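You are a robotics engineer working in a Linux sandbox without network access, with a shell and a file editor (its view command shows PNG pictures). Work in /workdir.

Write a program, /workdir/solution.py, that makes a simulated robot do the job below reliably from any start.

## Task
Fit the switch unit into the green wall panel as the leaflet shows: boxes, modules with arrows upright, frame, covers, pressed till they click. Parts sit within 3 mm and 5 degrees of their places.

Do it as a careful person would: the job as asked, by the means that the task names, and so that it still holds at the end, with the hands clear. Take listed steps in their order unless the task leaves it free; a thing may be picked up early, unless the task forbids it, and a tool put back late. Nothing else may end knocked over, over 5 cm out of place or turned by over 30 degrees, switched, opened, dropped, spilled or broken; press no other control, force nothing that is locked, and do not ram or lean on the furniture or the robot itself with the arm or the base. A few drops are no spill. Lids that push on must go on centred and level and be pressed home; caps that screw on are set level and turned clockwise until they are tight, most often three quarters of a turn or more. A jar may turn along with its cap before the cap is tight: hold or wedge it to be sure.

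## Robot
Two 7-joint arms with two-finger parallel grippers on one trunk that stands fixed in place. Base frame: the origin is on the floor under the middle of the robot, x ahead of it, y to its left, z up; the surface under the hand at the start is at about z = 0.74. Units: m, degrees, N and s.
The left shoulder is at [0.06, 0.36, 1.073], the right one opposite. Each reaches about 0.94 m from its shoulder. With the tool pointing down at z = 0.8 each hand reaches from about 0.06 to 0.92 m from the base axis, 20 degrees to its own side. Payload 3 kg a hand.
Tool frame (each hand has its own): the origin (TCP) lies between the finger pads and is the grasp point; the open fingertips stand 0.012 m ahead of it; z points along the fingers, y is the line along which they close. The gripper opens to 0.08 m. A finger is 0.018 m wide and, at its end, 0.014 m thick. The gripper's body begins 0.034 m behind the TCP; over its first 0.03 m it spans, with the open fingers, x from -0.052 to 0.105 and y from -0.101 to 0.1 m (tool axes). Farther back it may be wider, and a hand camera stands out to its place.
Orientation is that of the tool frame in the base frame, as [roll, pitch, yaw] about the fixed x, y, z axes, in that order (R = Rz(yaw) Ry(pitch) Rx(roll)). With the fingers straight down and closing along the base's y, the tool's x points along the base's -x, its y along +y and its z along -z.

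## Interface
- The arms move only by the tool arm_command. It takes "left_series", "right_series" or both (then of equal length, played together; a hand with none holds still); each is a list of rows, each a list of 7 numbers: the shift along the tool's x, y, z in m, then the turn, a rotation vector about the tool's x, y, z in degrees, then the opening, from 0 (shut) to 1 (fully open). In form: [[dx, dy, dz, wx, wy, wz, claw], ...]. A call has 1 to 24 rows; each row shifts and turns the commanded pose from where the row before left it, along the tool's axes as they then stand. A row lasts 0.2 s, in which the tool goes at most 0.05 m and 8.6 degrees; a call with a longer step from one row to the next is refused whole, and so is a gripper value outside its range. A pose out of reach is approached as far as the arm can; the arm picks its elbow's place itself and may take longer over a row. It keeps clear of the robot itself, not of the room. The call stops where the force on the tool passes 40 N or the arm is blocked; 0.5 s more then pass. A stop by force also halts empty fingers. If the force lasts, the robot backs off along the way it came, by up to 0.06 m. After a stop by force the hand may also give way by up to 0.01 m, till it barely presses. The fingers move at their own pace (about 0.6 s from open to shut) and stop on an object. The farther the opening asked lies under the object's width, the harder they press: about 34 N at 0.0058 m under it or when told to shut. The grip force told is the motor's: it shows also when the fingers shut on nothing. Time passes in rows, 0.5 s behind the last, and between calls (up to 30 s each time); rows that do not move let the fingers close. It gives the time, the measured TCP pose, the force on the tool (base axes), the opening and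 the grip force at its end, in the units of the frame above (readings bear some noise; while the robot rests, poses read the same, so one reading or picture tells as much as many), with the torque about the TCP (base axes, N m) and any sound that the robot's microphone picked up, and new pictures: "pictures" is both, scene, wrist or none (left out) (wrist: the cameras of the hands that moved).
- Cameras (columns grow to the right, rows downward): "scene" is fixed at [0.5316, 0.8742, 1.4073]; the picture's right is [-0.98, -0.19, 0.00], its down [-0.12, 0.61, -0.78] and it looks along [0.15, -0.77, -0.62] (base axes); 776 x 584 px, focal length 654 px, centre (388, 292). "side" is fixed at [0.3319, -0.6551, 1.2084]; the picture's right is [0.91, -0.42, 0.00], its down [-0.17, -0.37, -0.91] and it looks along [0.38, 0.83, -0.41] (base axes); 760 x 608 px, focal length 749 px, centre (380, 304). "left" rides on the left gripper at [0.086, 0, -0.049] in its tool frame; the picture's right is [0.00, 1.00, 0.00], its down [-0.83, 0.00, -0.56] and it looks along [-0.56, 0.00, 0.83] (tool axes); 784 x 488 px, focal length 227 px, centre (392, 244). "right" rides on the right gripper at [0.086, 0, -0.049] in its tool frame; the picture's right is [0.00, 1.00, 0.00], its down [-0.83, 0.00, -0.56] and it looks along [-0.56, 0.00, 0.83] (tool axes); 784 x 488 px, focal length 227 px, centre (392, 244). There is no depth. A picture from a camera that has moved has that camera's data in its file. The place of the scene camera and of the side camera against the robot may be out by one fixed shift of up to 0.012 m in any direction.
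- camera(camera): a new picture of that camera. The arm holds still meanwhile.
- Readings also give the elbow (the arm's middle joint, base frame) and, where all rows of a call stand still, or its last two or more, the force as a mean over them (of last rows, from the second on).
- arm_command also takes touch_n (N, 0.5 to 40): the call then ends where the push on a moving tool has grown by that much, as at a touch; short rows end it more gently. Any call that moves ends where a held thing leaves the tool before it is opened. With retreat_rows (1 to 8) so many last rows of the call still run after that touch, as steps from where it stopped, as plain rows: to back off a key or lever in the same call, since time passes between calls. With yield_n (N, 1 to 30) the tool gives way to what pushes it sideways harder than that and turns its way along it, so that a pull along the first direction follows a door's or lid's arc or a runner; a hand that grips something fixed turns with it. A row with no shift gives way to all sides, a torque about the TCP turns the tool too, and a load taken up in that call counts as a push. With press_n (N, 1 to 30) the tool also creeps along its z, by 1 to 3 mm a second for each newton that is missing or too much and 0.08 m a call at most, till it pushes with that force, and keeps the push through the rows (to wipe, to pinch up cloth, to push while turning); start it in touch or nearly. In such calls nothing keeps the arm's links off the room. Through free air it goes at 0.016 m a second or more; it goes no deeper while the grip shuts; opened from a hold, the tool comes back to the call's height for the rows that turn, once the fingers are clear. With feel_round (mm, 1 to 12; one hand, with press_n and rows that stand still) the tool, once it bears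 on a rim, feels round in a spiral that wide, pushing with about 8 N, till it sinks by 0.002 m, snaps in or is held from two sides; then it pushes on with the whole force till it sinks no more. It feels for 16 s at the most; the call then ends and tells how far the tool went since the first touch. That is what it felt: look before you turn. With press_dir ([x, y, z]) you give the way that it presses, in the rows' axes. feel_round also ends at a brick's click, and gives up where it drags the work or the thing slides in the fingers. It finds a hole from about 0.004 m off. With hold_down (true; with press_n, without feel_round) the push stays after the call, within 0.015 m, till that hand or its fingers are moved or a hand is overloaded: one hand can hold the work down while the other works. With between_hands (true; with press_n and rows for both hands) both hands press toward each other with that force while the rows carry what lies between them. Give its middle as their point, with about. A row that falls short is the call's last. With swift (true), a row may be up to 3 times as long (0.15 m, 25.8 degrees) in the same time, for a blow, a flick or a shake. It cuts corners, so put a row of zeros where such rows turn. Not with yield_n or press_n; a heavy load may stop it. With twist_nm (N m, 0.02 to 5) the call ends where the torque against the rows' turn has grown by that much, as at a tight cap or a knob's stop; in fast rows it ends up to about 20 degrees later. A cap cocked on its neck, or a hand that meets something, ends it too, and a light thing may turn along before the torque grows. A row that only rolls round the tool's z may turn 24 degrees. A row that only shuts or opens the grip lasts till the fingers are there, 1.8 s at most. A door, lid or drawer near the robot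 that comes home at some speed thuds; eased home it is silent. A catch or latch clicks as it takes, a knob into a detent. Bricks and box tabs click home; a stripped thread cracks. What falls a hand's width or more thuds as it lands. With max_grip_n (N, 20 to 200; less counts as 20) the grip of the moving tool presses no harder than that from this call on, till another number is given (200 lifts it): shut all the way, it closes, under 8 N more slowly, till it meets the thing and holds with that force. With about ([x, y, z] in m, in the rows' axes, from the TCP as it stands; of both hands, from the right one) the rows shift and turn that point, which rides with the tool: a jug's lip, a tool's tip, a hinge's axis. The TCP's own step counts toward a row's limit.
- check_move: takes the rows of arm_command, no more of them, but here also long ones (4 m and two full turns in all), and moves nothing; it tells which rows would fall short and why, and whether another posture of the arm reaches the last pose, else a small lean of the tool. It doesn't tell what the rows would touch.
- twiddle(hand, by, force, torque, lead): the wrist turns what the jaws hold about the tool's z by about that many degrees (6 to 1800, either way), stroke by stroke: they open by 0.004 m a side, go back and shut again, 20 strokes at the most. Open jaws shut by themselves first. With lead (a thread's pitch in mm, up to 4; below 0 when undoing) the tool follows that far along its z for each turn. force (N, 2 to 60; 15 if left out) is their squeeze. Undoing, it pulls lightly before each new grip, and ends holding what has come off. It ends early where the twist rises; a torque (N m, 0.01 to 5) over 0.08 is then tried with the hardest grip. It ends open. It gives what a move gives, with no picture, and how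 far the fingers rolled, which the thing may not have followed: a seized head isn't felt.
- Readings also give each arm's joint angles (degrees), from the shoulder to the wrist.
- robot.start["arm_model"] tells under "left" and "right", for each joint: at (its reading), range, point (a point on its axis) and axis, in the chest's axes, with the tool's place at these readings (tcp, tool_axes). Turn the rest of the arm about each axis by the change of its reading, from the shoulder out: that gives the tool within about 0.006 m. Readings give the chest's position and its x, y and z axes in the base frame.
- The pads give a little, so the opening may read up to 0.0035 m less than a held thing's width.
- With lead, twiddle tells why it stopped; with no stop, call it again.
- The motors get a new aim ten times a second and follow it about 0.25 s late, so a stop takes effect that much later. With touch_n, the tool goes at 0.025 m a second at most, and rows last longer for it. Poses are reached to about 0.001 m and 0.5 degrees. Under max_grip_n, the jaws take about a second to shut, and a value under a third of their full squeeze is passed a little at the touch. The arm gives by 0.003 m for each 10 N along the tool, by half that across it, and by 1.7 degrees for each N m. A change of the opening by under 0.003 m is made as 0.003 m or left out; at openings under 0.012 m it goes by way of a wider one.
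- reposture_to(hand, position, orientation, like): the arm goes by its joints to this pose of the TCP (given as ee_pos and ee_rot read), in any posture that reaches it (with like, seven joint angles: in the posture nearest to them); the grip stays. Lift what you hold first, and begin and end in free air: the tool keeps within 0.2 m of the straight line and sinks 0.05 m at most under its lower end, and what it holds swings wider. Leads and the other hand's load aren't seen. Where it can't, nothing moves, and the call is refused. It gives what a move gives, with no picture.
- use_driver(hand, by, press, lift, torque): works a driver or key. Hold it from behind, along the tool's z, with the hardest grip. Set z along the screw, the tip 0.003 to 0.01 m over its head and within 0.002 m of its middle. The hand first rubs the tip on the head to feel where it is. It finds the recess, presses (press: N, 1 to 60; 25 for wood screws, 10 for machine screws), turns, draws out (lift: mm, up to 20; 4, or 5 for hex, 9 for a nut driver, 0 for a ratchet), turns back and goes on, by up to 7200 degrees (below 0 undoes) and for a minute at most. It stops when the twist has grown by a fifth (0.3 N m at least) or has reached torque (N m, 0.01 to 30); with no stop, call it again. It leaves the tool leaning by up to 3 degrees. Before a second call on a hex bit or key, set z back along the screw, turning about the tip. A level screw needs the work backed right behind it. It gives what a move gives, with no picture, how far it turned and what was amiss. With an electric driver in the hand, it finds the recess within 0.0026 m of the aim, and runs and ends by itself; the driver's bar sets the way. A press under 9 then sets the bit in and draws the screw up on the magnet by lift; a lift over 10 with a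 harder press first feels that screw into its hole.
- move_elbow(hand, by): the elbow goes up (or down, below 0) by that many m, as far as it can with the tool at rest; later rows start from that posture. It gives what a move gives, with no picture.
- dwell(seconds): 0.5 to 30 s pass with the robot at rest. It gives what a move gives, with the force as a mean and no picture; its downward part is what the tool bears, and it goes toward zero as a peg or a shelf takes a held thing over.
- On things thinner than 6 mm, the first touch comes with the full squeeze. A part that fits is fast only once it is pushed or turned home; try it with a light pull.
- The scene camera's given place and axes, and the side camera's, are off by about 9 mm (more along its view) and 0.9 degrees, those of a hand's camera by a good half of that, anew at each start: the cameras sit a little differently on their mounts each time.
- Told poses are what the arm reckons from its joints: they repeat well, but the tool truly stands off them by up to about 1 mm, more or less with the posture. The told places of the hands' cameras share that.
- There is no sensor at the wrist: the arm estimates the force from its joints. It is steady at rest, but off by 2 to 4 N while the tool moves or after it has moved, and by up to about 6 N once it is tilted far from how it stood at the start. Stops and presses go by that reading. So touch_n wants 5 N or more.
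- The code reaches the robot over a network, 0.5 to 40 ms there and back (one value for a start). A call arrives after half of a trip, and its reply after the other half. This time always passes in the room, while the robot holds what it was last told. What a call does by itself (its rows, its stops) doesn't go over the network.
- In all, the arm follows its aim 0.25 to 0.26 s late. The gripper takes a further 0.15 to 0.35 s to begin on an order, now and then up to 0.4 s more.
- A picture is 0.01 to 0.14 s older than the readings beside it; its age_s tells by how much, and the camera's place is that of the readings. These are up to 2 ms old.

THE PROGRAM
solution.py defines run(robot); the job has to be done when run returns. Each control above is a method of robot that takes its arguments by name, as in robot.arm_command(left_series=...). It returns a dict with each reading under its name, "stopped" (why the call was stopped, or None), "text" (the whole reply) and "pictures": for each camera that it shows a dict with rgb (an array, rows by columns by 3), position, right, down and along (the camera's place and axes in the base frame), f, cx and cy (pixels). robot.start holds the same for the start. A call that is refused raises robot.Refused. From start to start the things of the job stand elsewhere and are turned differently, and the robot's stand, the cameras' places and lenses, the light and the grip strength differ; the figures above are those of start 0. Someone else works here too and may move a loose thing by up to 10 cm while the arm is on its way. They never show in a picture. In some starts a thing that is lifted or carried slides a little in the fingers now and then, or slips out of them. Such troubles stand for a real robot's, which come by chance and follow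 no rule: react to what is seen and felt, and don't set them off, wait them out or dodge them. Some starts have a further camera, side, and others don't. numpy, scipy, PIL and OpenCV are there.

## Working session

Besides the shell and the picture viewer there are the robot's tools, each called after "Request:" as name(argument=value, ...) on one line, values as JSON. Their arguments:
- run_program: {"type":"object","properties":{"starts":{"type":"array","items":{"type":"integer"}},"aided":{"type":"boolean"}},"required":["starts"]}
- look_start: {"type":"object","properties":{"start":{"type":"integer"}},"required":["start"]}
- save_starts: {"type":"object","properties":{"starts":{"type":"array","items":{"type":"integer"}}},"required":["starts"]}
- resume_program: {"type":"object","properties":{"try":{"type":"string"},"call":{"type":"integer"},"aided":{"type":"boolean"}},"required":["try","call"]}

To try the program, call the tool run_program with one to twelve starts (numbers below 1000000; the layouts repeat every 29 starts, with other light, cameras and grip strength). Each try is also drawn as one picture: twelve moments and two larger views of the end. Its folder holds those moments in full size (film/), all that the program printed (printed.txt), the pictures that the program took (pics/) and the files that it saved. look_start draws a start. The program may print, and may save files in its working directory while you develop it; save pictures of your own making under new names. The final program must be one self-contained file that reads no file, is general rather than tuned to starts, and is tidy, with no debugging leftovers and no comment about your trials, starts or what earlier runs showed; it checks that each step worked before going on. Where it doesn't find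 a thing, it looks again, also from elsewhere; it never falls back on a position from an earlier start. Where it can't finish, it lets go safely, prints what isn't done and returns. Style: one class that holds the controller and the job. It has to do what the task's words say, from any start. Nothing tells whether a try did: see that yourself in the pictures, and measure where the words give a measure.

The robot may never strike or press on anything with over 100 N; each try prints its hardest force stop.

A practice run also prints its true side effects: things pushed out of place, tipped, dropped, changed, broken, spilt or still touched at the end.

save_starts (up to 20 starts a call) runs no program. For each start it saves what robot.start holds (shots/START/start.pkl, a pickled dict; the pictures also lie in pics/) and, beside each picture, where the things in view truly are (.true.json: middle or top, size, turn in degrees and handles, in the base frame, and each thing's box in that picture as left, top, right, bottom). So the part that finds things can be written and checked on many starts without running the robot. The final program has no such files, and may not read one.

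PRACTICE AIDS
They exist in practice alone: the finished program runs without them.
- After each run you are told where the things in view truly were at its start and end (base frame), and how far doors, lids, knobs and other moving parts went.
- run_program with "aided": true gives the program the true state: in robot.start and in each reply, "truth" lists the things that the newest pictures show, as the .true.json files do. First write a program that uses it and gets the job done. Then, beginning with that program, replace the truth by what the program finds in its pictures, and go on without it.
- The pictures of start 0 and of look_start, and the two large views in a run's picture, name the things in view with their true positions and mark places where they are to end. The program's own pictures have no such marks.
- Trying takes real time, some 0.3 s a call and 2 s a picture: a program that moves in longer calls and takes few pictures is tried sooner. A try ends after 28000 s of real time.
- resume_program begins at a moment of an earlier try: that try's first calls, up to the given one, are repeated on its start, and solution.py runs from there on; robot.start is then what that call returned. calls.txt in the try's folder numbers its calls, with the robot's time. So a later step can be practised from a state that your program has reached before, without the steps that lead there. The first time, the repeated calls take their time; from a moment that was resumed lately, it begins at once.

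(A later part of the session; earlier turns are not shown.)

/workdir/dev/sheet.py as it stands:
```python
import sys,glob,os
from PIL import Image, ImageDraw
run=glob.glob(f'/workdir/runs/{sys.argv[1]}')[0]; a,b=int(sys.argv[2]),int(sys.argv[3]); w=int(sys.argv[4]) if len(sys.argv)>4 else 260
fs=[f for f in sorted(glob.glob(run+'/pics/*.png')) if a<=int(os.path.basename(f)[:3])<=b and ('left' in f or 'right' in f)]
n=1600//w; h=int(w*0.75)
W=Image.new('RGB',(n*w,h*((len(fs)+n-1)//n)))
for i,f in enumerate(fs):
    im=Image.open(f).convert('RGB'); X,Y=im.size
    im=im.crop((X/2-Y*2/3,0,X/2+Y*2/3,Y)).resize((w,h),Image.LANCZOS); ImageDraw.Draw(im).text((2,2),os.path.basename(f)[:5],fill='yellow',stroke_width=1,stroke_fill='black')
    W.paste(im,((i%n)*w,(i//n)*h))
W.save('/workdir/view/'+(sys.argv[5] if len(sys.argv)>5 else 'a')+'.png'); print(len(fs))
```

Request:
run_program(starts=[4073,4074,4075,4076,4077,4078,4079,4080,4081,4082,4083,4084])

```text
start 4073: the program ran to its end; ended at 474 s after 278 calls; force stops 0; side effects: none; picture: runs/066_start4073/film.png
truly, at the start (base frame, m): grey triple frame middle [0.75, 0.0, 0.764], turned -90.0 degrees; orange cavity box middle [0.575, 0.217, 0.775], turned -90.0 degrees; orange cavity box middle [0.559, 0.323, 0.775], turned 164.0 degrees; orange cavity box middle [0.68, 0.217, 0.775], turned -90.0 degrees; black switch module middle [0.528, -0.343, 0.772], turned -109.0 degrees; rocker cover middle [0.697, 0.326, 0.761], turned -40.0 degrees; blue dimmer module middle [0.75, -0.238, 0.772], turned 176.0 degrees; knob cover middle [0.664, -0.359, 0.764], turned 127.0 degrees; red socket module middle [0.487, -0.209, 0.76], turned 1.0 degrees; socket cover middle [0.765, 0.17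, 0.761], turned -90.0 degrees; green wall panel middle [0.6, 0.0, 0.784], turned -90.0 degrees; switch kit board middle [0.66, 0.0, 0.75], turned -90.0 degrees
truly, at the end (base frame, m): grey triple frame middle [0.6, -0.001, 0.824], turned -90.0 degrees; orange cavity box middle [0.601, -0.072, 0.794], turned -124.0 degrees; orange cavity box middle [0.6, -0.001, 0.794], turned 130.0 degrees; orange cavity box middle [0.6, 0.07, 0.794], turned -115.0 degrees; black switch module middle [0.6, 0.07, 0.811], turned -90.0 degrees; rocker cover middle [0.6, 0.07, 0.83], turned -90.0 degrees; blue dimmer module middle [0.6, -0.001, 0.811], turned -90.0 degrees; knob cover middle [0.6, -0.001, 0.834], turned 180.0 degrees; red socket module middle [0.601, -0.072, 0.811], turned -89.0 degrees; socket cover middle [0.601, -0.072, 0.831], turned -90.0 degrees

start 4074: the program ran to its end; ended at 555 s after 331 calls; force stops 0; side effects: none; picture: runs/066_start4074/film.png
truly, at the start (base frame, m): grey triple frame middle [0.75, 0.15, 0.764], turned -90.0 degrees; orange cavity box middle [0.56, 0.371, 0.775], turned -86.0 degrees; orange cavity box middle [0.575, 0.47, 0.775], turned -90.0 degrees; orange cavity box middle [0.68, 0.367, 0.775], turned -90.0 degrees; black switch module middle [0.505, -0.185, 0.767], turned -2.0 degrees; rocker cover middle [0.781, 0.45, 0.761], turned 63.0 degrees; blue dimmer module middle [0.748, -0.059, 0.772], turned -14.0 degrees; knob cover middle [0.773, -0.2, 0.764], turned -33.0 degrees; red socket module middle [0.575, -0.067, 0.772], turned -90.0 degrees; socket cover middle [0.766, 0.356, 0.761], turned -73.0 degrees; green wall panel middle [0.6, 0.15, 0.784], turned -90.0 degrees; switch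 kit board middle [0.66, 0.15, 0.75], turned -90.0 degrees
truly, at the end (base frame, m): grey triple frame middle [0.601, 0.15, 0.824], turned -90.0 degrees; orange cavity box middle [0.601, 0.078, 0.794], turned -113.0 degrees; orange cavity box middle [0.601, 0.22, 0.794], turned -125.0 degrees; orange cavity box middle [0.601, 0.149, 0.794], turned -116.0 degrees; black switch module middle [0.601, 0.22, 0.811], turned -90.0 degrees; rocker cover middle [0.601, 0.22, 0.83], turned -91.0 degrees; blue dimmer module middle [0.601, 0.149, 0.811], turned -90.0 degrees; knob cover middle [0.601, 0.149, 0.834], turned 0.0 degrees; red socket module middle [0.601, 0.078, 0.811], turned -90.0 degrees; socket cover middle [0.601, 0.078, 0.831], turned -89.0 degrees
truly, parts that move: white mailer tuck flap turns from 90 (shut) to 0 (open) degrees: -0 at the start, -0 to -0 on the way, -0 at the end

start 4075: the program ran to its end; ended at 498 s after 281 calls; force stops 0; side effects: none; picture: runs/066_start4075/film.png
truly, at the start (base frame, m): grey triple frame middle [0.8, 0.0, 0.764], turned -90.0 degrees; orange cavity box middle [0.625, 0.217, 0.775], turned -90.0 degrees; orange cavity box middle [0.625, 0.32, 0.775], turned -90.0 degrees; orange cavity box middle [0.73, 0.217, 0.775], turned -90.0 degrees; black switch module middle [0.556, -0.339, 0.768], turned 28.0 degrees; rocker cover middle [0.73, 0.315, 0.761], turned -90.0 degrees; blue dimmer module middle [0.802, -0.206, 0.772], turned -150.0 degrees; knob cover middle [0.783, -0.344, 0.764], turned -164.0 degrees; red socket module middle [0.536, -0.232, 0.76], turned 91.0 degrees; socket cover middle [0.848, 0.212, 0.761], turned -42.0 degrees; green wall panel middle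 [0.65, 0.0, 0.784], turned -90.0 degrees; switch kit board middle [0.71, 0.0, 0.75], turned -90.0 degrees
truly, at the end (base frame, m): grey triple frame middle [0.65, 0.0, 0.824], turned -90.0 degrees; orange cavity box middle [0.65, -0.071, 0.794], turned -117.0 degrees; orange cavity box middle [0.65, 0.0, 0.794], turned -116.0 degrees; orange cavity box middle [0.65, 0.071, 0.794], turned -115.0 degrees; black switch module middle [0.65, 0.071, 0.811], turned -90.0 degrees; rocker cover middle [0.65, 0.071, 0.83], turned -90.0 degrees; blue dimmer module middle [0.65, 0.0, 0.811], turned -90.0 degrees; knob cover middle [0.65, 0.0, 0.834], turned -90.0 degrees; red socket module middle [0.65, -0.071, 0.811], turned -90.0 degrees; socket cover middle [0.65, -0.071, 0.831], turned -90.0 degrees
Trying again: the right hand was stopped: stopped in row 4 (right hand): the held thing left the tool; the commanded pose is now the measured one.

start 4076: the program ran to its end; ended at 496 s after 285 calls; force stops 0; side effects: none; picture: runs/066_start4076/film.png
truly, at the start (base frame, m): grey triple frame middle [0.8, 0.15, 0.764], turned -90.0 degrees; orange cavity box middle [0.639, 0.445, 0.775], turned -94.0 degrees; orange cavity box middle [0.83, 0.442, 0.775], turned 171.0 degrees; orange cavity box middle [0.712, 0.354, 0.775], turned -4.0 degrees; black switch module middle [0.546, -0.189, 0.766], turned -165.0 degrees; rocker cover middle [0.73, 0.465, 0.761], turned -90.0 degrees; blue dimmer module middle [0.763, -0.081, 0.772], turned 56.0 degrees; knob cover middle [0.769, -0.186, 0.764], turned 164.0 degrees; red socket module middle [0.625, -0.067, 0.772], turned -90.0 degrees; socket cover middle [0.862, 0.332, 0.758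], turned 3.0 degrees; green wall panel middle [0.65, 0.15, 0.784], turned -90.0 degrees; switch kit board middle [0.71, 0.15, 0.75], turned -90.0 degrees
truly, at the end (base frame, m): grey triple frame middle [0.65, 0.149, 0.824], turned -90.0 degrees; orange cavity box middle [0.65, 0.149, 0.794], turned -119.0 degrees; orange cavity box middle [0.65, 0.078, 0.794], turned 136.0 degrees; orange cavity box middle [0.65, 0.22, 0.794], turned -11.0 degrees; black switch module middle [0.65, 0.22, 0.811], turned -90.0 degrees; rocker cover middle [0.65, 0.22, 0.83], turned -90.0 degrees; blue dimmer module middle [0.65, 0.149, 0.811], turned -90.0 degrees; knob cover middle [0.65, 0.149, 0.834], turned -180.0 degrees; red socket module middle [0.65, 0.078, 0.811], turned -90.0 degrees; socket cover middle [0.65, 0.078, 0.831], turned -90.0 degrees

start 4077: the program ran to its end; ended at 478 s after 270 calls; force stops 0; side effects: none; picture: runs/066_start4077/film.png
truly, at the start (base frame, m): grey triple frame middle [0.7, 0.05, 0.764], turned -90.0 degrees; orange cavity box middle [0.525, 0.267, 0.775], turned -90.0 degrees; orange cavity box middle [0.586, 0.369, 0.775], turned -105.0 degrees; orange cavity box middle [0.63, 0.267, 0.775], turned -90.0 degrees; black switch module middle [0.525, -0.27, 0.772], turned -90.0 degrees; rocker cover middle [0.784, 0.312, 0.755], turned 131.0 degrees; blue dimmer module middle [0.718, -0.127, 0.772], turned 159.0 degrees; knob cover middle [0.627, -0.31, 0.764], turned 39.0 degrees; red socket module middle [0.43, -0.213, 0.76], turned 172.0 degrees; socket cover middle [0.715, 0.22, 0.761], turned -90.0 degrees; green wall panel middle [0.55, 0.05, 0.784], turned -90.0 degrees; switch kit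 board middle [0.61, 0.05, 0.75], turned -90.0 degrees
truly, at the end (base frame, m): grey triple frame middle [0.552, 0.05, 0.824], turned -90.0 degrees; orange cavity box middle [0.551, -0.021, 0.794], turned -126.0 degrees; orange cavity box middle [0.552, 0.05, 0.794], turned -142.0 degrees; orange cavity box middle [0.552, 0.121, 0.794], turned -96.0 degrees; black switch module middle [0.552, 0.121, 0.811], turned -90.0 degrees; rocker cover middle [0.552, 0.121, 0.83], turned -91.0 degrees; blue dimmer module middle [0.552, 0.05, 0.811], turned -90.0 degrees; knob cover middle [0.552, 0.05, 0.834], turned 89.0 degrees; red socket module middle [0.551, -0.021, 0.811], turned -91.0 degrees; socket cover middle [0.551, -0.021, 0.831], turned -90.0 degrees
Trying again: the right hand was stopped: stopped in row 4 (right hand): the held thing left the tool; the commanded pose is now the measured one.

start 4078: the program ran to its end; ended at 485 s after 274 calls; force stops 0; side effects: none; picture: runs/066_start4078/film.png
truly, at the start (base frame, m): grey triple frame middle [0.75, 0.0, 0.764], turned -90.0 degrees; orange cavity box middle [0.575, 0.217, 0.775], turned -90.0 degrees; orange cavity box middle [0.575, 0.32, 0.775], turned -90.0 degrees; orange cavity box middle [0.68, 0.217, 0.775], turned -90.0 degrees; black switch module middle [0.563, -0.341, 0.772], turned 156.0 degrees; rocker cover middle [0.74, 0.305, 0.761], turned 141.0 degrees; blue dimmer module middle [0.812, -0.225, 0.768], turned 105.0 degrees; knob cover middle [0.705, -0.324, 0.764], turned 87.0 degrees; red socket module middle [0.541, -0.207, 0.772], turned 163.0 degrees; socket cover middle [0.795, 0.218, 0.761], turned 16.0 degrees; green wall panel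 middle [0.6, 0.0, 0.784], turned -90.0 degrees; switch kit board middle [0.66, 0.0, 0.75], turned -90.0 degrees
truly, at the end (base frame, m): grey triple frame middle [0.602, 0.0, 0.824], turned -89.0 degrees; orange cavity box middle [0.601, 0.07, 0.794], turned -96.0 degrees; orange cavity box middle [0.602, -0.001, 0.794], turned -115.0 degrees; orange cavity box middle [0.602, -0.072, 0.794], turned -119.0 degrees; black switch module middle [0.601, 0.07, 0.811], turned -90.0 degrees; rocker cover middle [0.601, 0.07, 0.83], turned -89.0 degrees; blue dimmer module middle [0.602, -0.001, 0.811], turned -90.0 degrees; knob cover middle [0.602, -0.001, 0.834], turned 90.0 degrees; red socket module middle [0.602, -0.072, 0.811], turned -90.0 degrees; socket cover middle [0.602, -0.072, 0.831], turned -89.0 degrees
Trying again: the right hand was stopped: stopped in row 4 (right hand): the held thing left the tool; the commanded pose is now the measured one.

start 4079: the program ran to its end; ended at 454 s after 254 calls; force stops 0; side effects: none; picture: runs/066_start4079/film.png
truly, at the start (base frame, m): grey triple frame middle [0.7, 0.1, 0.764], turned -90.0 degrees; orange cavity box middle [0.525, 0.317, 0.775], turned -90.0 degrees; orange cavity box middle [0.525, 0.42, 0.775], turned -90.0 degrees; orange cavity box middle [0.63, 0.317, 0.775], turned -90.0 degrees; black switch module middle [0.486, -0.209, 0.772], turned -167.0 degrees; rocker cover middle [0.753, 0.358, 0.76], turned -140.0 degrees; blue dimmer module middle [0.689, -0.104, 0.772], turned 142.0 degrees; knob cover middle [0.724, -0.237, 0.764], turned 11.0 degrees; red socket module middle [0.525, -0.117, 0.772], turned -90.0 degrees; socket cover middle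 [0.715, 0.27, 0.761], turned -90.0 degrees; green wall panel middle [0.55, 0.1, 0.784], turned -90.0 degrees; switch kit board middle [0.61, 0.1, 0.75], turned -90.0 degrees; switch unit leaflet middle [0.951, 0.129, 0.873], turned -80.0 degrees
truly, at the end (base frame, m): grey triple frame middle [0.551, 0.1, 0.824], turned -90.0 degrees; orange cavity box middle [0.55, 0.1, 0.794], turned -122.0 degrees; orange cavity box middle [0.55, 0.029, 0.794], turned -120.0 degrees; orange cavity box middle [0.55, 0.171, 0.794], turned -122.0 degrees; black switch module middle [0.55, 0.171, 0.811], turned -90.0 degrees; rocker cover middle [0.55, 0.171, 0.83], turned -89.0 degrees; blue dimmer module middle [0.55, 0.1, 0.811], turned -91.0 degrees; knob cover middle [0.55, 0.1, 0.834], turned 0.0 degrees; red socket module middle [0.55, 0.029, 0.811], turned -90.0 degrees; socket cover middle [0.55, 0.029, 0.831], turned -90.0 degrees

start 4080: the program ran to its end; ended at 563 s after 375 calls; force stops 0; side effects: none; picture: runs/066_start4080/film.png
truly, at the start (base frame, m): grey triple frame middle [0.75, 0.1, 0.764], turned -90.0 degrees; orange cavity box middle [0.575, 0.317, 0.775], turned -90.0 degrees; orange cavity box middle [0.692, 0.419, 0.775], turned -173.0 degrees; orange cavity box middle [0.68, 0.317, 0.775], turned -90.0 degrees; black switch module middle [0.555, -0.249, 0.772], turned -58.0 degrees; rocker cover middle [0.809, 0.398, 0.758], turned 3.0 degrees; blue dimmer module middle [0.724, -0.081, 0.772], turned 148.0 degrees; knob cover middle [0.764, -0.225, 0.764], turned 16.0 degrees; red socket module middle [0.496, -0.132, 0.766], turned 7.0 degrees; socket cover middle [0.786, 0.281, 0.761], turned 118.0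 degrees; green wall panel middle [0.6, 0.1, 0.784], turned -90.0 degrees; switch kit board middle [0.66, 0.1, 0.75], turned -90.0 degrees; switch unit leaflet middle [0.954, -0.003, 0.873], turned -92.0 degrees
truly, at the end (base frame, m): grey triple frame middle [0.601, 0.099, 0.824], turned -90.0 degrees; orange cavity box middle [0.602, 0.027, 0.794], turned -119.0 degrees; orange cavity box middle [0.602, 0.098, 0.794], turned 151.0 degrees; orange cavity box middle [0.601, 0.169, 0.794], turned -94.0 degrees; black switch module middle [0.601, 0.169, 0.811], turned -90.0 degrees; rocker cover middle [0.601, 0.169, 0.83], turned -90.0 degrees; blue dimmer module middle [0.602, 0.098, 0.811], turned -90.0 degrees; knob cover middle [0.602, 0.098, 0.834], turned 90.0 degrees; red socket module middle [0.602, 0.027, 0.811], turned -90.0 degrees; socket cover middle [0.602, 0.027, 0.831], turned 90.0 degrees

start 4081: the program ran to its end; ended at 480 s after 284 calls; force stops 0; side effects: none; picture: runs/066_start4081/film.png
truly, at the start (base frame, m): grey triple frame middle [0.85, 0.0, 0.764], turned -90.0 degrees; orange cavity box middle [0.675, 0.217, 0.775], turned -90.0 degrees; orange cavity box middle [0.675, 0.32, 0.775], turned -90.0 degrees; orange cavity box middle [0.78, 0.217, 0.775], turned -90.0 degrees; black switch module middle [0.583, -0.168, 0.76], turned -74.0 degrees; rocker cover middle [0.825, 0.326, 0.761], turned 41.0 degrees; blue dimmer module middle [0.831, -0.175, 0.772], turned 36.0 degrees; knob cover middle [0.697, -0.221, 0.764], turned 114.0 degrees; red socket module middle [0.604, -0.341, 0.767], turned 99.0 degrees; socket cover middle [0.858, 0.219, 0.761], turned 87.0 degrees; green wall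 panel middle [0.7, 0.0, 0.784], turned -90.0 degrees
truly, at the end (base frame, m): grey triple frame middle [0.7, 0.0, 0.824], turned -90.0 degrees; orange cavity box middle [0.7, 0.071, 0.794], turned -94.0 degrees; orange cavity box middle [0.7, 0.0, 0.794], turned -125.0 degrees; orange cavity box middle [0.7, -0.071, 0.794], turned -124.0 degrees; black switch module middle [0.7, 0.071, 0.811], turned -90.0 degrees; rocker cover middle [0.7, 0.071, 0.83], turned -90.0 degrees; blue dimmer module middle [0.7, 0.0, 0.811], turned -90.0 degrees; knob cover middle [0.7, 0.0, 0.834], turned 90.0 degrees; red socket module middle [0.7, -0.071, 0.811], turned -90.0 degrees; socket cover middle [0.7, -0.071, 0.831], turned 90.0 degrees

start 4082: the program ran to its end; ended at 491 s after 298 calls; force stops 0; side effects: none; picture: runs/066_start4082/film.png
truly, at the start (base frame, m): grey triple frame middle [0.8, 0.05, 0.764], turned -90.0 degrees; orange cavity box middle [0.602, 0.258, 0.775], turned 81.0 degrees; orange cavity box middle [0.638, 0.356, 0.775], turned -106.0 degrees; orange cavity box middle [0.73, 0.267, 0.775], turned -90.0 degrees; black switch module middle [0.529, -0.093, 0.76], turned 90.0 degrees; rocker cover middle [0.774, 0.367, 0.761], turned 52.0 degrees; blue dimmer module middle [0.814, -0.128, 0.772], turned -144.0 degrees; knob cover middle [0.709, -0.273, 0.764], turned 77.0 degrees; red socket module middle [0.625, -0.167, 0.772], turned -90.0 degrees; socket cover middle [0.831, 0.263, 0.761], turned 144.0 degrees; green wall panel middle [0.65, 0.05, 0.784], turned -90.0 degrees; switch kit board middle [0.71, 0.05, 0.75], turned -90.0 degrees
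truly, at the end (base frame, m): grey triple frame middle [0.651, 0.049, 0.824], turned -90.0 degrees; orange cavity box middle [0.651, -0.022, 0.794], turned 49.0 degrees; orange cavity box middle [0.651, 0.049, 0.794], turned -139.0 degrees; orange cavity box middle [0.651, 0.12, 0.794], turned -90.0 degrees; black switch module middle [0.651, 0.12, 0.811], turned -90.0 degrees; rocker cover middle [0.651, 0.12, 0.83], turned -90.0 degrees; blue dimmer module middle [0.651, 0.049, 0.811], turned -91.0 degrees; knob cover middle [0.651, 0.049, 0.834], turned 90.0 degrees; red socket module middle [0.651, -0.022, 0.811], turned -90.0 degrees; socket cover middle [0.651, -0.022, 0.831], turned 90.0 degrees

start 4083: the program ran to its end; ended at 465 s after 265 calls; force stops 0; side effects: none; picture: runs/066_start4083/film.png
truly, at the start (base frame, m): grey triple frame middle [0.7, 0.05, 0.764], turned -90.0 degrees; orange cavity box middle [0.525, 0.267, 0.775], turned -90.0 degrees; orange cavity box middle [0.525, 0.37, 0.775], turned -90.0 degrees; orange cavity box middle [0.63, 0.267, 0.775], turned -90.0 degrees; black switch module middle [0.439, -0.291, 0.76], turned 112.0 degrees; rocker cover middle [0.74, 0.322, 0.761], turned -16.0 degrees; blue dimmer module middle [0.736, -0.17, 0.772], turned -65.0 degrees; knob cover middle [0.687, -0.278, 0.764], turned -131.0 degrees; red socket module middle [0.428, -0.116, 0.76], turned 164.0 degrees; socket cover middle [0.715, 0.22, 0.761], turned -90.0 degrees; green wall panel middle [0.55, 0.05, 0.784], turned -90.0 degrees; switch kit board middle [0.61, 0.05, 0.75], turned -90.0 degrees
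truly, at the end (base frame, m): grey triple frame middle [0.552, 0.05, 0.824], turned -90.0 degrees; orange cavity box middle [0.552, 0.121, 0.794], turned -95.0 degrees; orange cavity box middle [0.551, 0.05, 0.794], turned -116.0 degrees; orange cavity box middle [0.551, -0.021, 0.794], turned -124.0 degrees; black switch module middle [0.552, 0.121, 0.811], turned -90.0 degrees; rocker cover middle [0.552, 0.121, 0.83], turned -91.0 degrees; blue dimmer module middle [0.551, 0.05, 0.811], turned -90.0 degrees; knob cover middle [0.551, 0.05, 0.834], turned -90.0 degrees; red socket module middle [0.551, -0.021, 0.811], turned -90.0 degrees; socket cover middle [0.551, -0.021, 0.831], turned -90.0 degrees

start 4084: the program ran to its end; ended at 462 s after 266 calls; force stops 0; side effects: none; picture: runs/066_start4084/film.png
truly, at the start (base frame, m): grey triple frame middle [0.7, 0.1, 0.764], turned -90.0 degrees; orange cavity box middle [0.525, 0.317, 0.775], turned -90.0 degrees; orange cavity box middle [0.525, 0.42, 0.775], turned -90.0 degrees; orange cavity box middle [0.659, 0.301, 0.775], turned 0.0 degrees; black switch module middle [0.431, -0.23, 0.76], turned -140.0 degrees; rocker cover middle [0.745, 0.415, 0.761], turned 89.0 degrees; blue dimmer module middle [0.694, -0.072, 0.772], turned 16.0 degrees; knob cover middle [0.663, -0.22, 0.764], turned 145.0 degrees; red socket module middle [0.525, -0.117, 0.772], turned -90.0 degrees; socket cover middle [0.762, 0.27, 0.759], turned 105.0 degrees; green wall panel middle [0.55, 0.1, 0.784], turned -90.0 degrees; switch kit board middle [0.61, 0.1, 0.75], turned -90.0 degrees
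truly, at the end (base frame, m): grey triple frame middle [0.551, 0.1, 0.824], turned -90.0 degrees; orange cavity box middle [0.551, 0.1, 0.794], turned -115.0 degrees; orange cavity box middle [0.551, 0.171, 0.794], turned -122.0 degrees; orange cavity box middle [0.551, 0.029, 0.794], turned -27.0 degrees; black switch module middle [0.551, 0.171, 0.811], turned -90.0 degrees; rocker cover middle [0.551, 0.171, 0.83], turned -91.0 degrees; blue dimmer module middle [0.551, 0.1, 0.811], turned -90.0 degrees; knob cover middle [0.551, 0.1, 0.834], turned -179.0 degrees; red socket module middle [0.551, 0.029, 0.811], turned -90.0 degrees; socket cover middle [0.551, 0.029, 0.831], turned 90.0 degrees
```

```bash
cd /workdir && cmp solution.py dev/final_v4.py && python3 dev/sheet.py 066_start4080 30 450 160 a
```

```text
75
```

View /workdir/view/a.png

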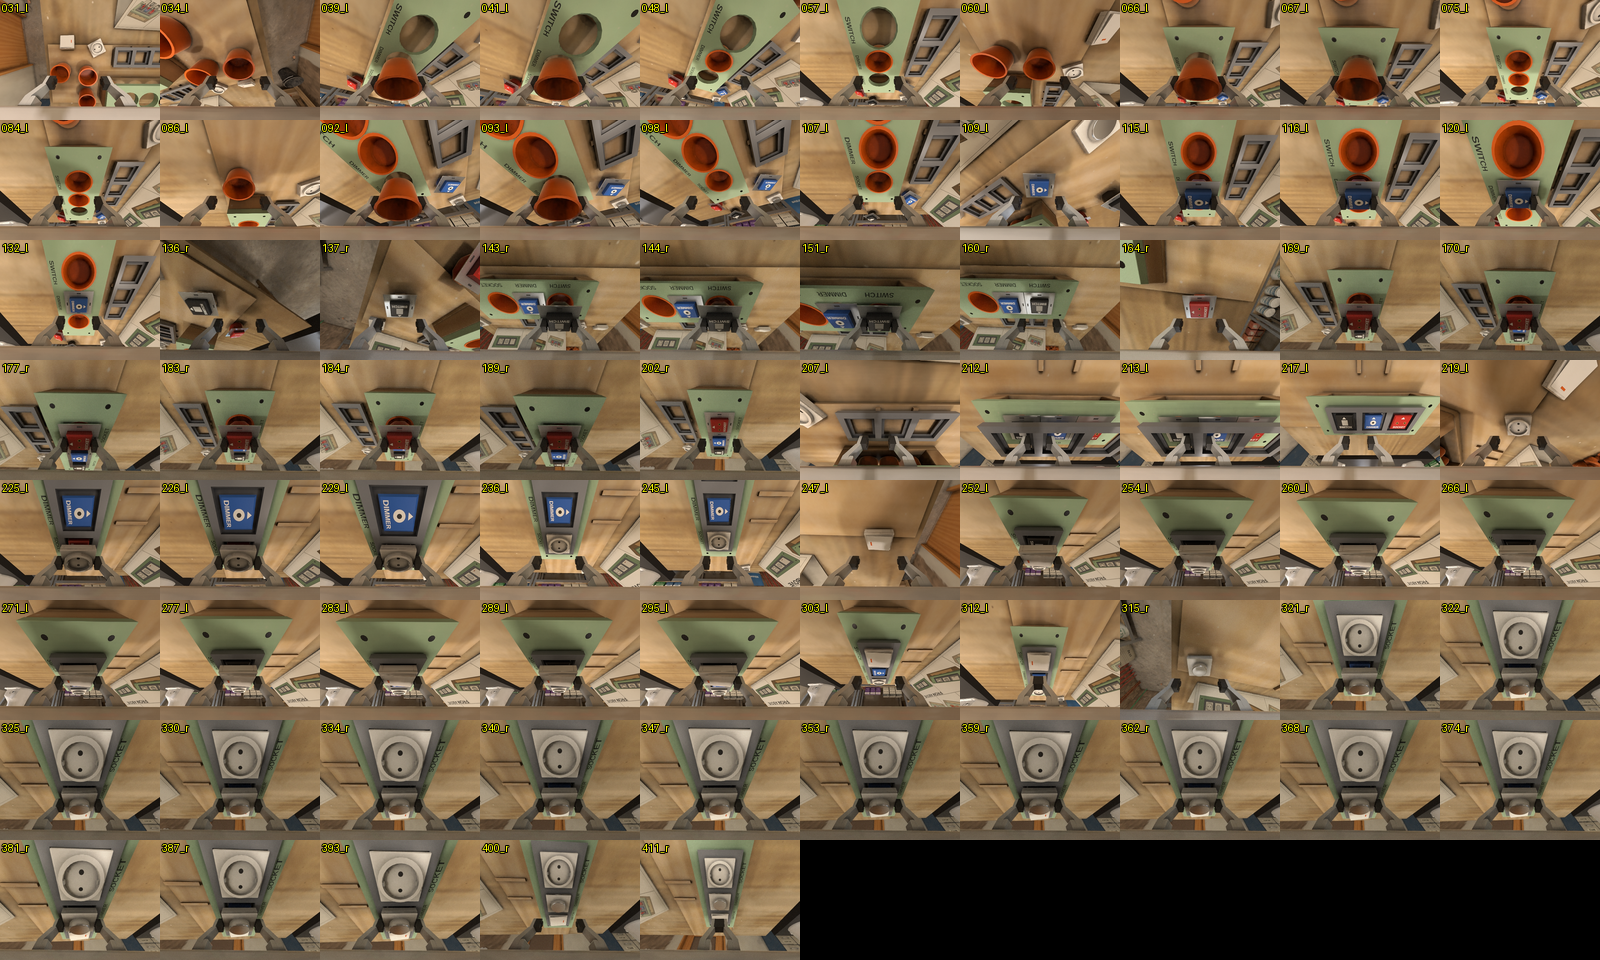

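Request:
run_program(starts=[4085,4086,4087,4088,4089,4090,4091,4092,4093,4094,4095,4096])

```text
start 4085: the program ran to its end; ended at 523 s after 316 calls; force stops 0; side effects: none; picture: runs/067_start4085/film.png
truly, at the start (base frame, m): grey triple frame middle [0.8, 0.15, 0.764], turned -90.0 degrees; orange cavity box middle [0.625, 0.367, 0.775], turned -90.0 degrees; orange cavity box middle [0.741, 0.467, 0.775], turned -4.0 degrees; orange cavity box middle [0.73, 0.367, 0.775], turned -90.0 degrees; black switch module middle [0.62, -0.185, 0.772], turned -157.0 degrees; rocker cover middle [0.866, 0.448, 0.757], turned 100.0 degrees; blue dimmer module middle [0.825, -0.086, 0.772], turned 86.0 degrees; knob cover middle [0.716, -0.212, 0.764], turned 60.0 degrees; red socket module middle [0.541, -0.045, 0.76], turned 177.0 degrees; socket cover middle [0.831, 0.321, 0.761], turned 127.0 degrees; green wall panel middle [0.65, 0.15, 0.784], turned -90.0 degrees; switch kit board middle [0.71, 0.15, 0.75], turned -90.0 degrees
truly, at the end (base frame, m): grey triple frame middle [0.65, 0.15, 0.824], turned -90.0 degrees; orange cavity box middle [0.65, 0.079, 0.794], turned -121.0 degrees; orange cavity box middle [0.65, 0.221, 0.794], turned -38.0 degrees; orange cavity box middle [0.65, 0.15, 0.794], turned -116.0 degrees; black switch module middle [0.65, 0.221, 0.811], turned -91.0 degrees; rocker cover middle [0.65, 0.221, 0.83], turned -90.0 degrees; blue dimmer module middle [0.65, 0.15, 0.811], turned -90.0 degrees; knob cover middle [0.65, 0.15, 0.834], turned 91.0 degrees; red socket module middle [0.65, 0.079, 0.811], turned -90.0 degrees; socket cover middle [0.65, 0.079, 0.831], turned 90.0 degrees

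start 4086: the program ran to its end; ended at 3401 s after 521 calls; force stops 0; side effects: none; picture: runs/067_start4086/film.png
truly, at the start (base frame, m): grey triple frame middle [0.75, 0.05, 0.764], turned -90.0 degrees; orange cavity box middle [0.575, 0.267, 0.775], turned -90.0 degrees; orange cavity box middle [0.575, 0.37, 0.775], turned -90.0 degrees; orange cavity box middle [0.68, 0.267, 0.775], turned -90.0 degrees; black switch module middle [0.477, -0.278, 0.76], turned -95.0 degrees; rocker cover middle [0.774, 0.352, 0.761], turned 162.0 degrees; blue dimmer module middle [0.73, -0.161, 0.772], turned 2.0 degrees; knob cover middle [0.762, -0.285, 0.764], turned 41.0 degrees; red socket module middle [0.527, -0.175, 0.772], turned -98.0 degrees; socket cover middle [0.778, 0.259, 0.761], turned -160.0 degrees; green wall panel middle [0.6, 0.05, 0.784], turned -90.0 degrees; switch kit board middle [0.66, 0.05, 0.75], turned -90.0 degrees
truly, at the end (base frame, m): grey triple frame middle [0.681, 0.047, 0.789], turned -90.0 degrees; orange cavity box middle [0.599, 0.12, 0.794], turned -96.0 degrees; orange cavity box middle [0.599, 0.049, 0.794], turned -122.0 degrees; orange cavity box middle [0.599, -0.022, 0.794], turned -125.0 degrees; black switch module middle [0.599, 0.12, 0.811], turned -91.0 degrees; rocker cover middle [0.774, 0.352, 0.761], turned 162.0 degrees; blue dimmer module middle [0.599, 0.049, 0.811], turned -90.0 degrees; knob cover middle [0.762, -0.285, 0.764], turned 41.0 degrees; red socket module middle [0.599, -0.022, 0.811], turned -90.0 degrees; socket cover middle [0.778, 0.259, 0.761], turned -160.0 degrees
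truly, parts that move: white mailer left front ear turns from 90 (shut) to 0 (open) degrees: -0 at the start, -0 to -0 on the way, -0 at the end; white mailer front wall turns from 90 (shut) to 0 (open) degrees: 0 at the start, 0 to 0 on the way, 0 at the end; white mailer right front ear turns from 90 (shut) to 0 (open) degrees: -0 at the start, -0 to -0 on the way, -0 at the end
Trying again: the left hand was stopped: stopped in row 6 (left hand): the held thing left the tool; the commanded pose is now the measured one.
Trying again: no frame was found.
Trying again: the left hand fell short of its goal.
Trying again: the left hand fell short of its goal.
Trying again: no frame was found.
Trying again: the left hand fell short of its goal.
Trying again: the left hand fell short of its goal.
Trying again: no frame was found.
Stopped: the frame could not be fitted. Not done: frame, socket cover, rocker cover, knob cover.

start 4087: the program ran to its end; ended at 491 s after 277 calls; force stops 0; side effects: none; picture: runs/067_start4087/film.png
truly, at the start (base frame, m): grey triple frame middle [0.8, 0.05, 0.764], turned -90.0 degrees; orange cavity box middle [0.603, 0.319, 0.775], turned -76.0 degrees; orange cavity box middle [0.847, 0.363, 0.775], turned -84.0 degrees; orange cavity box middle [0.73, 0.267, 0.775], turned -90.0 degrees; black switch module middle [0.555, -0.284, 0.767], turned 137.0 degrees; rocker cover middle [0.753, 0.37, 0.761], turned -170.0 degrees; blue dimmer module middle [0.747, -0.167, 0.772], turned -120.0 degrees; knob cover middle [0.802, -0.287, 0.764], turned 23.0 degrees; red socket module middle [0.557, -0.166, 0.768], turned -81.0 degrees; socket cover middle [0.857, 0.237, 0.76], turned -136.0 degrees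; green wall panel middle [0.65, 0.05, 0.784], turned -90.0 degrees; switch kit board middle [0.71, 0.05, 0.75], turned -90.0 degrees
truly, at the end (base frame, m): grey triple frame middle [0.65, 0.05, 0.824], turned -90.0 degrees; orange cavity box middle [0.651, 0.05, 0.794], turned -103.0 degrees; orange cavity box middle [0.651, -0.021, 0.794], turned -112.0 degrees; orange cavity box middle [0.651, 0.121, 0.794], turned -96.0 degrees; black switch module middle [0.651, 0.121, 0.811], turned -90.0 degrees; rocker cover middle [0.651, 0.121, 0.83], turned -90.0 degrees; blue dimmer module middle [0.651, 0.05, 0.811], turned -90.0 degrees; knob cover middle [0.651, 0.05, 0.834], turned 91.0 degrees; red socket module middle [0.651, -0.021, 0.811], turned -89.0 degrees; socket cover middle [0.651, -0.021, 0.831], turned -90.0 degrees

start 4088: the program ran to its end; ended at 456 s after 267 calls; force stops 0; side effects: none; picture: runs/067_start4088/film.png
truly, at the start (base frame, m): grey triple frame middle [0.75, 0.0, 0.764], turned -90.0 degrees; orange cavity box middle [0.575, 0.217, 0.775], turned -90.0 degrees; orange cavity box middle [0.779, 0.291, 0.775], turned 29.0 degrees; orange cavity box middle [0.68, 0.217, 0.775], turned -90.0 degrees; black switch module middle [0.575, -0.32, 0.772], turned -90.0 degrees; rocker cover middle [0.619, 0.309, 0.761], turned -1.0 degrees; blue dimmer module middle [0.68, -0.217, 0.772], turned -90.0 degrees; knob cover middle [0.676, -0.364, 0.764], turned 16.0 degrees; red socket module middle [0.482, -0.302, 0.76], turned 12.0 degrees; socket cover middle [0.806, 0.19, 0.76], turned 30.0 degrees; green wall panel middle [0.6, 0.0, 0.784], turned -90.0 degrees; switch kit board middle [0.66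, 0.0, 0.75], turned -90.0 degrees
truly, at the end (base frame, m): grey triple frame middle [0.6, -0.001, 0.824], turned -90.0 degrees; orange cavity box middle [0.6, 0.07, 0.794], turned -94.0 degrees; orange cavity box middle [0.6, -0.072, 0.794], turned -6.0 degrees; orange cavity box middle [0.6, -0.001, 0.794], turned -118.0 degrees; black switch module middle [0.6, 0.07, 0.811], turned -90.0 degrees; rocker cover middle [0.6, 0.07, 0.83], turned -92.0 degrees; blue dimmer module middle [0.6, -0.001, 0.811], turned -90.0 degrees; knob cover middle [0.6, -0.001, 0.834], turned 90.0 degrees; red socket module middle [0.6, -0.072, 0.811], turned -90.0 degrees; socket cover middle [0.6, -0.072, 0.831], turned 89.0 degrees

start 4089: the program ran to its end; ended at 496 s after 279 calls; force stops 0; side effects: none; picture: runs/067_start4089/film.png
truly, at the start (base frame, m): grey triple frame middle [0.8, 0.15, 0.764], turned -90.0 degrees; orange cavity box middle [0.625, 0.367, 0.775], turned -90.0 degrees; orange cavity box middle [0.625, 0.47, 0.775], turned -90.0 degrees; orange cavity box middle [0.73, 0.367, 0.775], turned -90.0 degrees; black switch module middle [0.609, -0.202, 0.772], turned -23.0 degrees; rocker cover middle [0.714, 0.467, 0.761], turned 44.0 degrees; blue dimmer module middle [0.822, -0.08, 0.772], turned -157.0 degrees; knob cover middle [0.815, -0.207, 0.764], turned 23.0 degrees; red socket module middle [0.586, -0.067, 0.772], turned 38.0 degrees; socket cover middle [0.815, 0.32, 0.761], turned -90.0 degrees; green wall panel middle [0.65, 0.15, 0.784], turned -90.0 degrees; switch kit board middle [0.71, 0.15, 0.75], turned -90.0 degrees
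truly, at the end (base frame, m): grey triple frame middle [0.651, 0.15, 0.824], turned -90.0 degrees; orange cavity box middle [0.651, 0.221, 0.794], turned -116.0 degrees; orange cavity box middle [0.651, 0.15, 0.794], turned -125.0 degrees; orange cavity box middle [0.651, 0.079, 0.794], turned -118.0 degrees; black switch module middle [0.651, 0.221, 0.811], turned -90.0 degrees; rocker cover middle [0.651, 0.221, 0.83], turned -90.0 degrees; blue dimmer module middle [0.651, 0.15, 0.811], turned -90.0 degrees; knob cover middle [0.651, 0.15, 0.834], turned 90.0 degrees; red socket module middle [0.651, 0.079, 0.811], turned -91.0 degrees; socket cover middle [0.651, 0.079, 0.831], turned -90.0 degrees

start 4090: the program ran to its end; ended at 465 s after 287 calls; force stops 0; side effects: none; picture: runs/067_start4090/film.png
truly, at the start (base frame, m): grey triple frame middle [0.7, 0.0, 0.764], turned -90.0 degrees; orange cavity box middle [0.508, 0.22, 0.775], turned -63.0 degrees; orange cavity box middle [0.525, 0.32, 0.775], turned -90.0 degrees; orange cavity box middle [0.63, 0.217, 0.775], turned -90.0 degrees; black switch module middle [0.503, -0.303, 0.772], turned 16.0 degrees; rocker cover middle [0.717, 0.323, 0.761], turned 15.0 degrees; blue dimmer module middle [0.699, -0.21, 0.772], turned -92.0 degrees; knob cover middle [0.696, -0.332, 0.764], turned -33.0 degrees; red socket module middle [0.426, -0.199, 0.76], turned -100.0 degrees; socket cover middle [0.739, 0.182, 0.761], turned -57.0 degrees; green wall panel middle [0.55, 0.0, 0.784], turned -90.0 degrees; switch kit board middle [0.61, 0.0, 0.75], turned -90.0 degrees
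truly, at the end (base frame, m): grey triple frame middle [0.55, 0.0, 0.824], turned -90.0 degrees; orange cavity box middle [0.55, 0.07, 0.794], turned -63.0 degrees; orange cavity box middle [0.55, -0.001, 0.794], turned -125.0 degrees; orange cavity box middle [0.55, -0.072, 0.794], turned -123.0 degrees; black switch module middle [0.55, 0.07, 0.811], turned -90.0 degrees; rocker cover middle [0.55, 0.07, 0.83], turned -90.0 degrees; blue dimmer module middle [0.55, -0.001, 0.811], turned -90.0 degrees; knob cover middle [0.55, -0.001, 0.834], turned 0.0 degrees; red socket module middle [0.55, -0.072, 0.811], turned -90.0 degrees; socket cover middle [0.55, -0.072, 0.831], turned -90.0 degrees
truly, parts that move: white mailer left front ear turns from 90 (shut) to 0 (open) degrees: -0 at the start, -0 to -0 on the way, -0 at the end; white mailer front wall turns from 90 (shut) to 0 (open) degrees: 0 at the start, 0 to 0 on the way, 0 at the end; white mailer right front ear turns from 90 (shut) to 0 (open) degrees: -0 at the start, -0 to -0 on the way, -0 at the end

start 4091: the program ran to its end; ended at 455 s after 261 calls; force stops 0; side effects: none; picture: runs/067_start4091/film.png
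truly, at the start (base frame, m): grey triple frame middle [0.75, 0.0, 0.764], turned -90.0 degrees; orange cavity box middle [0.575, 0.217, 0.775], turned -90.0 degrees; orange cavity box middle [0.575, 0.32, 0.775], turned -90.0 degrees; orange cavity box middle [0.68, 0.217, 0.775], turned -90.0 degrees; black switch module middle [0.478, -0.218, 0.76], turned -30.0 degrees; rocker cover middle [0.772, 0.322, 0.761], turned -116.0 degrees; blue dimmer module middle [0.769, -0.233, 0.772], turned 165.0 degrees; knob cover middle [0.718, -0.322, 0.764], turned -180.0 degrees; red socket module middle [0.575, -0.217, 0.772], turned -90.0 degrees; socket cover middle [0.765, 0.17, 0.761], turned -90.0 degrees; green wall panel middle [0.6, 0.0, 0.784], turned -90.0 degrees; switch kit board middle [0.66, 0.0, 0.75], turned -90.0 degrees
truly, at the end (base frame, m): grey triple frame middle [0.6, -0.003, 0.824], turned -90.0 degrees; orange cavity box middle [0.599, 0.069, 0.794], turned -92.0 degrees; orange cavity box middle [0.599, -0.002, 0.794], turned -117.0 degrees; orange cavity box middle [0.6, -0.073, 0.794], turned -124.0 degrees; black switch module middle [0.599, 0.069, 0.811], turned -90.0 degrees; rocker cover middle [0.599, 0.069, 0.83], turned -90.0 degrees; blue dimmer module middle [0.599, -0.002, 0.811], turned -90.0 degrees; knob cover middle [0.599, -0.002, 0.834], turned -180.0 degrees; red socket module middle [0.6, -0.073, 0.811], turned -89.0 degrees; socket cover middle [0.6, -0.073, 0.831], turned -90.0 degrees

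start 4092: the program ran to its end; ended at 502 s after 285 calls; force stops 0; side effects: none; picture: runs/067_start4092/film.png
truly, at the start (base frame, m): grey triple frame middle [0.8, 0.0, 0.764], turned -90.0 degrees; orange cavity box middle [0.625, 0.217, 0.775], turned -90.0 degrees; orange cavity box middle [0.625, 0.32, 0.775], turned -90.0 degrees; orange cavity box middle [0.73, 0.217, 0.775], turned -90.0 degrees; black switch module middle [0.579, -0.35, 0.772], turned 107.0 degrees; rocker cover middle [0.718, 0.33, 0.761], turned 88.0 degrees; blue dimmer module middle [0.803, -0.212, 0.772], turned 88.0 degrees; knob cover middle [0.788, -0.317, 0.764], turned -164.0 degrees; red socket module middle [0.532, -0.145, 0.76], turned 81.0 degrees; socket cover middle [0.868, 0.193, 0.757], turned 175.0 degrees; green wall panel middle [0.65, 0.0, 0.784], turned -90.0 degrees; switch kit board middle [0.71, 0.0, 0.75], turned -90.0 degrees
truly, at the end (base frame, m): grey triple frame middle [0.653, 0.001, 0.824], turned -90.0 degrees; orange cavity box middle [0.652, 0.071, 0.794], turned -95.0 degrees; orange cavity box middle [0.652, 0.0, 0.794], turned -117.0 degrees; orange cavity box middle [0.652, -0.071, 0.794], turned -116.0 degrees; black switch module middle [0.652, 0.071, 0.811], turned -90.0 degrees; rocker cover middle [0.652, 0.071, 0.83], turned -90.0 degrees; blue dimmer module middle [0.652, 0.0, 0.811], turned -90.0 degrees; knob cover middle [0.652, 0.0, 0.834], turned -180.0 degrees; red socket module middle [0.652, -0.071, 0.811], turned -90.0 degrees; socket cover middle [0.652, -0.071, 0.831], turned 90.0 degrees

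start 4093: the program ran to its end; ended at 452 s after 258 calls; force stops 0; side effects: none; picture: runs/067_start4093/film.png
truly, at the start (base frame, m): grey triple frame middle [0.75, 0.0, 0.764], turned -90.0 degrees; orange cavity box middle [0.575, 0.217, 0.775], turned -90.0 degrees; orange cavity box middle [0.617, 0.314, 0.775], turned 6.0 degrees; orange cavity box middle [0.68, 0.217, 0.775], turned -90.0 degrees; black switch module middle [0.57, -0.338, 0.772], turned 23.0 degrees; rocker cover middle [0.812, 0.262, 0.758], turned -115.0 degrees; blue dimmer module middle [0.732, -0.177, 0.772], turned -10.0 degrees; knob cover middle [0.76, -0.333, 0.764], turned 43.0 degrees; red socket module middle [0.481, -0.214, 0.76], turned -99.0 degrees; socket cover middle [0.765, 0.17, 0.761], turned -90.0 degrees; green wall panel middle [0.6, 0.0, 0.784], turned -90.0 degrees; switch kit board middle [0.66, 0.0, 0.75], turned -90.0 degrees
truly, at the end (base frame, m): grey triple frame middle [0.601, -0.001, 0.824], turned -90.0 degrees; orange cavity box middle [0.6, -0.072, 0.794], turned -123.0 degrees; orange cavity box middle [0.6, -0.001, 0.794], turned -19.0 degrees; orange cavity box middle [0.6, 0.07, 0.794], turned -97.0 degrees; black switch module middle [0.6, 0.07, 0.811], turned -90.0 degrees; rocker cover middle [0.6, 0.07, 0.83], turned -90.0 degrees; blue dimmer module middle [0.6, -0.001, 0.811], turned -90.0 degrees; knob cover middle [0.6, -0.001, 0.834], turned 91.0 degrees; red socket module middle [0.6, -0.072, 0.811], turned -90.0 degrees; socket cover middle [0.6, -0.072, 0.831], turned -91.0 degrees

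start 4094: the program ran to its end; ended at 511 s after 321 calls; force stops 1, the hardest at 44 N; side effects: none; picture: runs/067_start4094/film.png
truly, at the start (base frame, m): grey triple frame middle [0.7, -0.05, 0.764], turned -90.0 degrees; orange cavity box middle [0.525, 0.167, 0.775], turned -90.0 degrees; orange cavity box middle [0.615, 0.271, 0.775], turned -180.0 degrees; orange cavity box middle [0.63, 0.167, 0.775], turned -90.0 degrees; black switch module middle [0.529, -0.393, 0.772], turned -60.0 degrees; rocker cover middle [0.705, 0.269, 0.761], turned -110.0 degrees; blue dimmer module middle [0.702, -0.231, 0.772], turned -149.0 degrees; knob cover middle [0.684, -0.403, 0.764], turned -50.0 degrees; red socket module middle [0.427, -0.145, 0.76], turned 140.0 degrees; socket cover middle [0.767, 0.168, 0.757], turned 1.0 degrees; green wall panel middle [0.55, -0.05, 0.784], turned -90.0 degrees; switch kit board middle [0.61, -0.05, 0.75], turned -90.0 degrees; switch unit leaflet middle [0.871, -0.18, 0.873], turned -88.0 degrees
truly, at the end (base frame, m): grey triple frame middle [0.551, -0.05, 0.824], turned -90.0 degrees; orange cavity box middle [0.551, 0.021, 0.794], turned -93.0 degrees; orange cavity box middle [0.551, -0.05, 0.794], turned 151.0 degrees; orange cavity box middle [0.551, -0.121, 0.794], turned -117.0 degrees; black switch module middle [0.55, 0.02, 0.81], turned -90.0 degrees; rocker cover middle [0.55, 0.02, 0.83], turned -90.0 degrees; blue dimmer module middle [0.551, -0.05, 0.811], turned -90.0 degrees; knob cover middle [0.551, -0.05, 0.834], turned 0.0 degrees; red socket module middle [0.551, -0.122, 0.81], turned -90.0 degrees; socket cover middle [0.551, -0.122, 0.831], turned -89.0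 degrees

start 4095: the program ran to its end; ended at 549 s after 343 calls; force stops 0; side effects: none; picture: runs/067_start4095/film.png
truly, at the start (base frame, m): grey triple frame middle [0.8, 0.15, 0.764], turned -90.0 degrees; orange cavity box middle [0.834, 0.417, 0.775], turned 93.0 degrees; orange cavity box middle [0.621, 0.4, 0.775], turned 29.0 degrees; orange cavity box middle [0.73, 0.367, 0.775], turned -90.0 degrees; black switch module middle [0.527, -0.121, 0.76], turned 50.0 degrees; rocker cover middle [0.73, 0.465, 0.761], turned -90.0 degrees; blue dimmer module middle [0.767, -0.01, 0.772], turned 180.0 degrees; knob cover middle [0.637, -0.183, 0.764], turned -147.0 degrees; red socket module middle [0.532, 0.216, 0.76], turned 72.0 degrees; socket cover middle [0.863, 0.312, 0.758], turned 170.0 degrees; green wall panel middle [0.65, 0.15, 0.784], turned -90.0 degrees; switch kit board middle [0.71, 0.15, 0.75], turned -90.0 degrees
truly, at the end (base frame, m): grey triple frame middle [0.652, 0.15, 0.824], turned -90.0 degrees; orange cavity box middle [0.652, 0.079, 0.794], turned 59.0 degrees; orange cavity box middle [0.652, 0.221, 0.794], turned 4.0 degrees; orange cavity box middle [0.652, 0.15, 0.794], turned -115.0 degrees; black switch module middle [0.652, 0.221, 0.811], turned -90.0 degrees; rocker cover middle [0.652, 0.221, 0.83], turned -90.0 degrees; blue dimmer module middle [0.652, 0.15, 0.811], turned -90.0 degrees; knob cover middle [0.652, 0.15, 0.834], turned -179.0 degrees; red socket module middle [0.652, 0.079, 0.811], turned -90.0 degrees; socket cover middle [0.652, 0.079, 0.831], turned 90.0 degrees
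Trying again: the knob cover is not in its seat.

start 4096: the program ran to its end; ended at 481 s after 292 calls; force stops 0; side effects: none; picture: runs/067_start4096/film.png
truly, at the start (base frame, m): grey triple frame middle [0.8, 0.05, 0.764], turned -90.0 degrees; orange cavity box middle [0.625, 0.267, 0.775], turned -90.0 degrees; orange cavity box middle [0.625, 0.37, 0.775], turned -90.0 degrees; orange cavity box middle [0.73, 0.267, 0.775], turned -90.0 degrees; black switch module middle [0.541, -0.289, 0.76], turned -5.0 degrees; rocker cover middle [0.793, 0.368, 0.761], turned -180.0 degrees; blue dimmer module middle [0.769, -0.179, 0.772], turned 128.0 degrees; knob cover middle [0.749, -0.297, 0.764], turned 44.0 degrees; red socket module middle [0.527, -0.083, 0.76], turned 118.0 degrees; socket cover middle [0.844, 0.222, 0.761], turned 119.0 degrees; green wall panel middle [0.65, 0.05, 0.784], turned -90.0 degrees; switch kit board middle [0.71, 0.05, 0.75], turned -90.0 degrees
truly, at the end (base frame, m): grey triple frame middle [0.651, 0.049, 0.824], turned -90.0 degrees; orange cavity box middle [0.651, 0.12, 0.794], turned -102.0 degrees; orange cavity box middle [0.651, 0.049, 0.794], turned -125.0 degrees; orange cavity box middle [0.651, -0.022, 0.794], turned -115.0 degrees; black switch module middle [0.651, 0.12, 0.811], turned -89.0 degrees; rocker cover middle [0.651, 0.12, 0.83], turned -90.0 degrees; blue dimmer module middle [0.651, 0.049, 0.811], turned -90.0 degrees; knob cover middle [0.651, 0.049, 0.834], turned 90.0 degrees; red socket module middle [0.651, -0.022, 0.811], turned -90.0 degrees; socket cover middle [0.651, -0.022, 0.831], turned 90.0 degrees
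```

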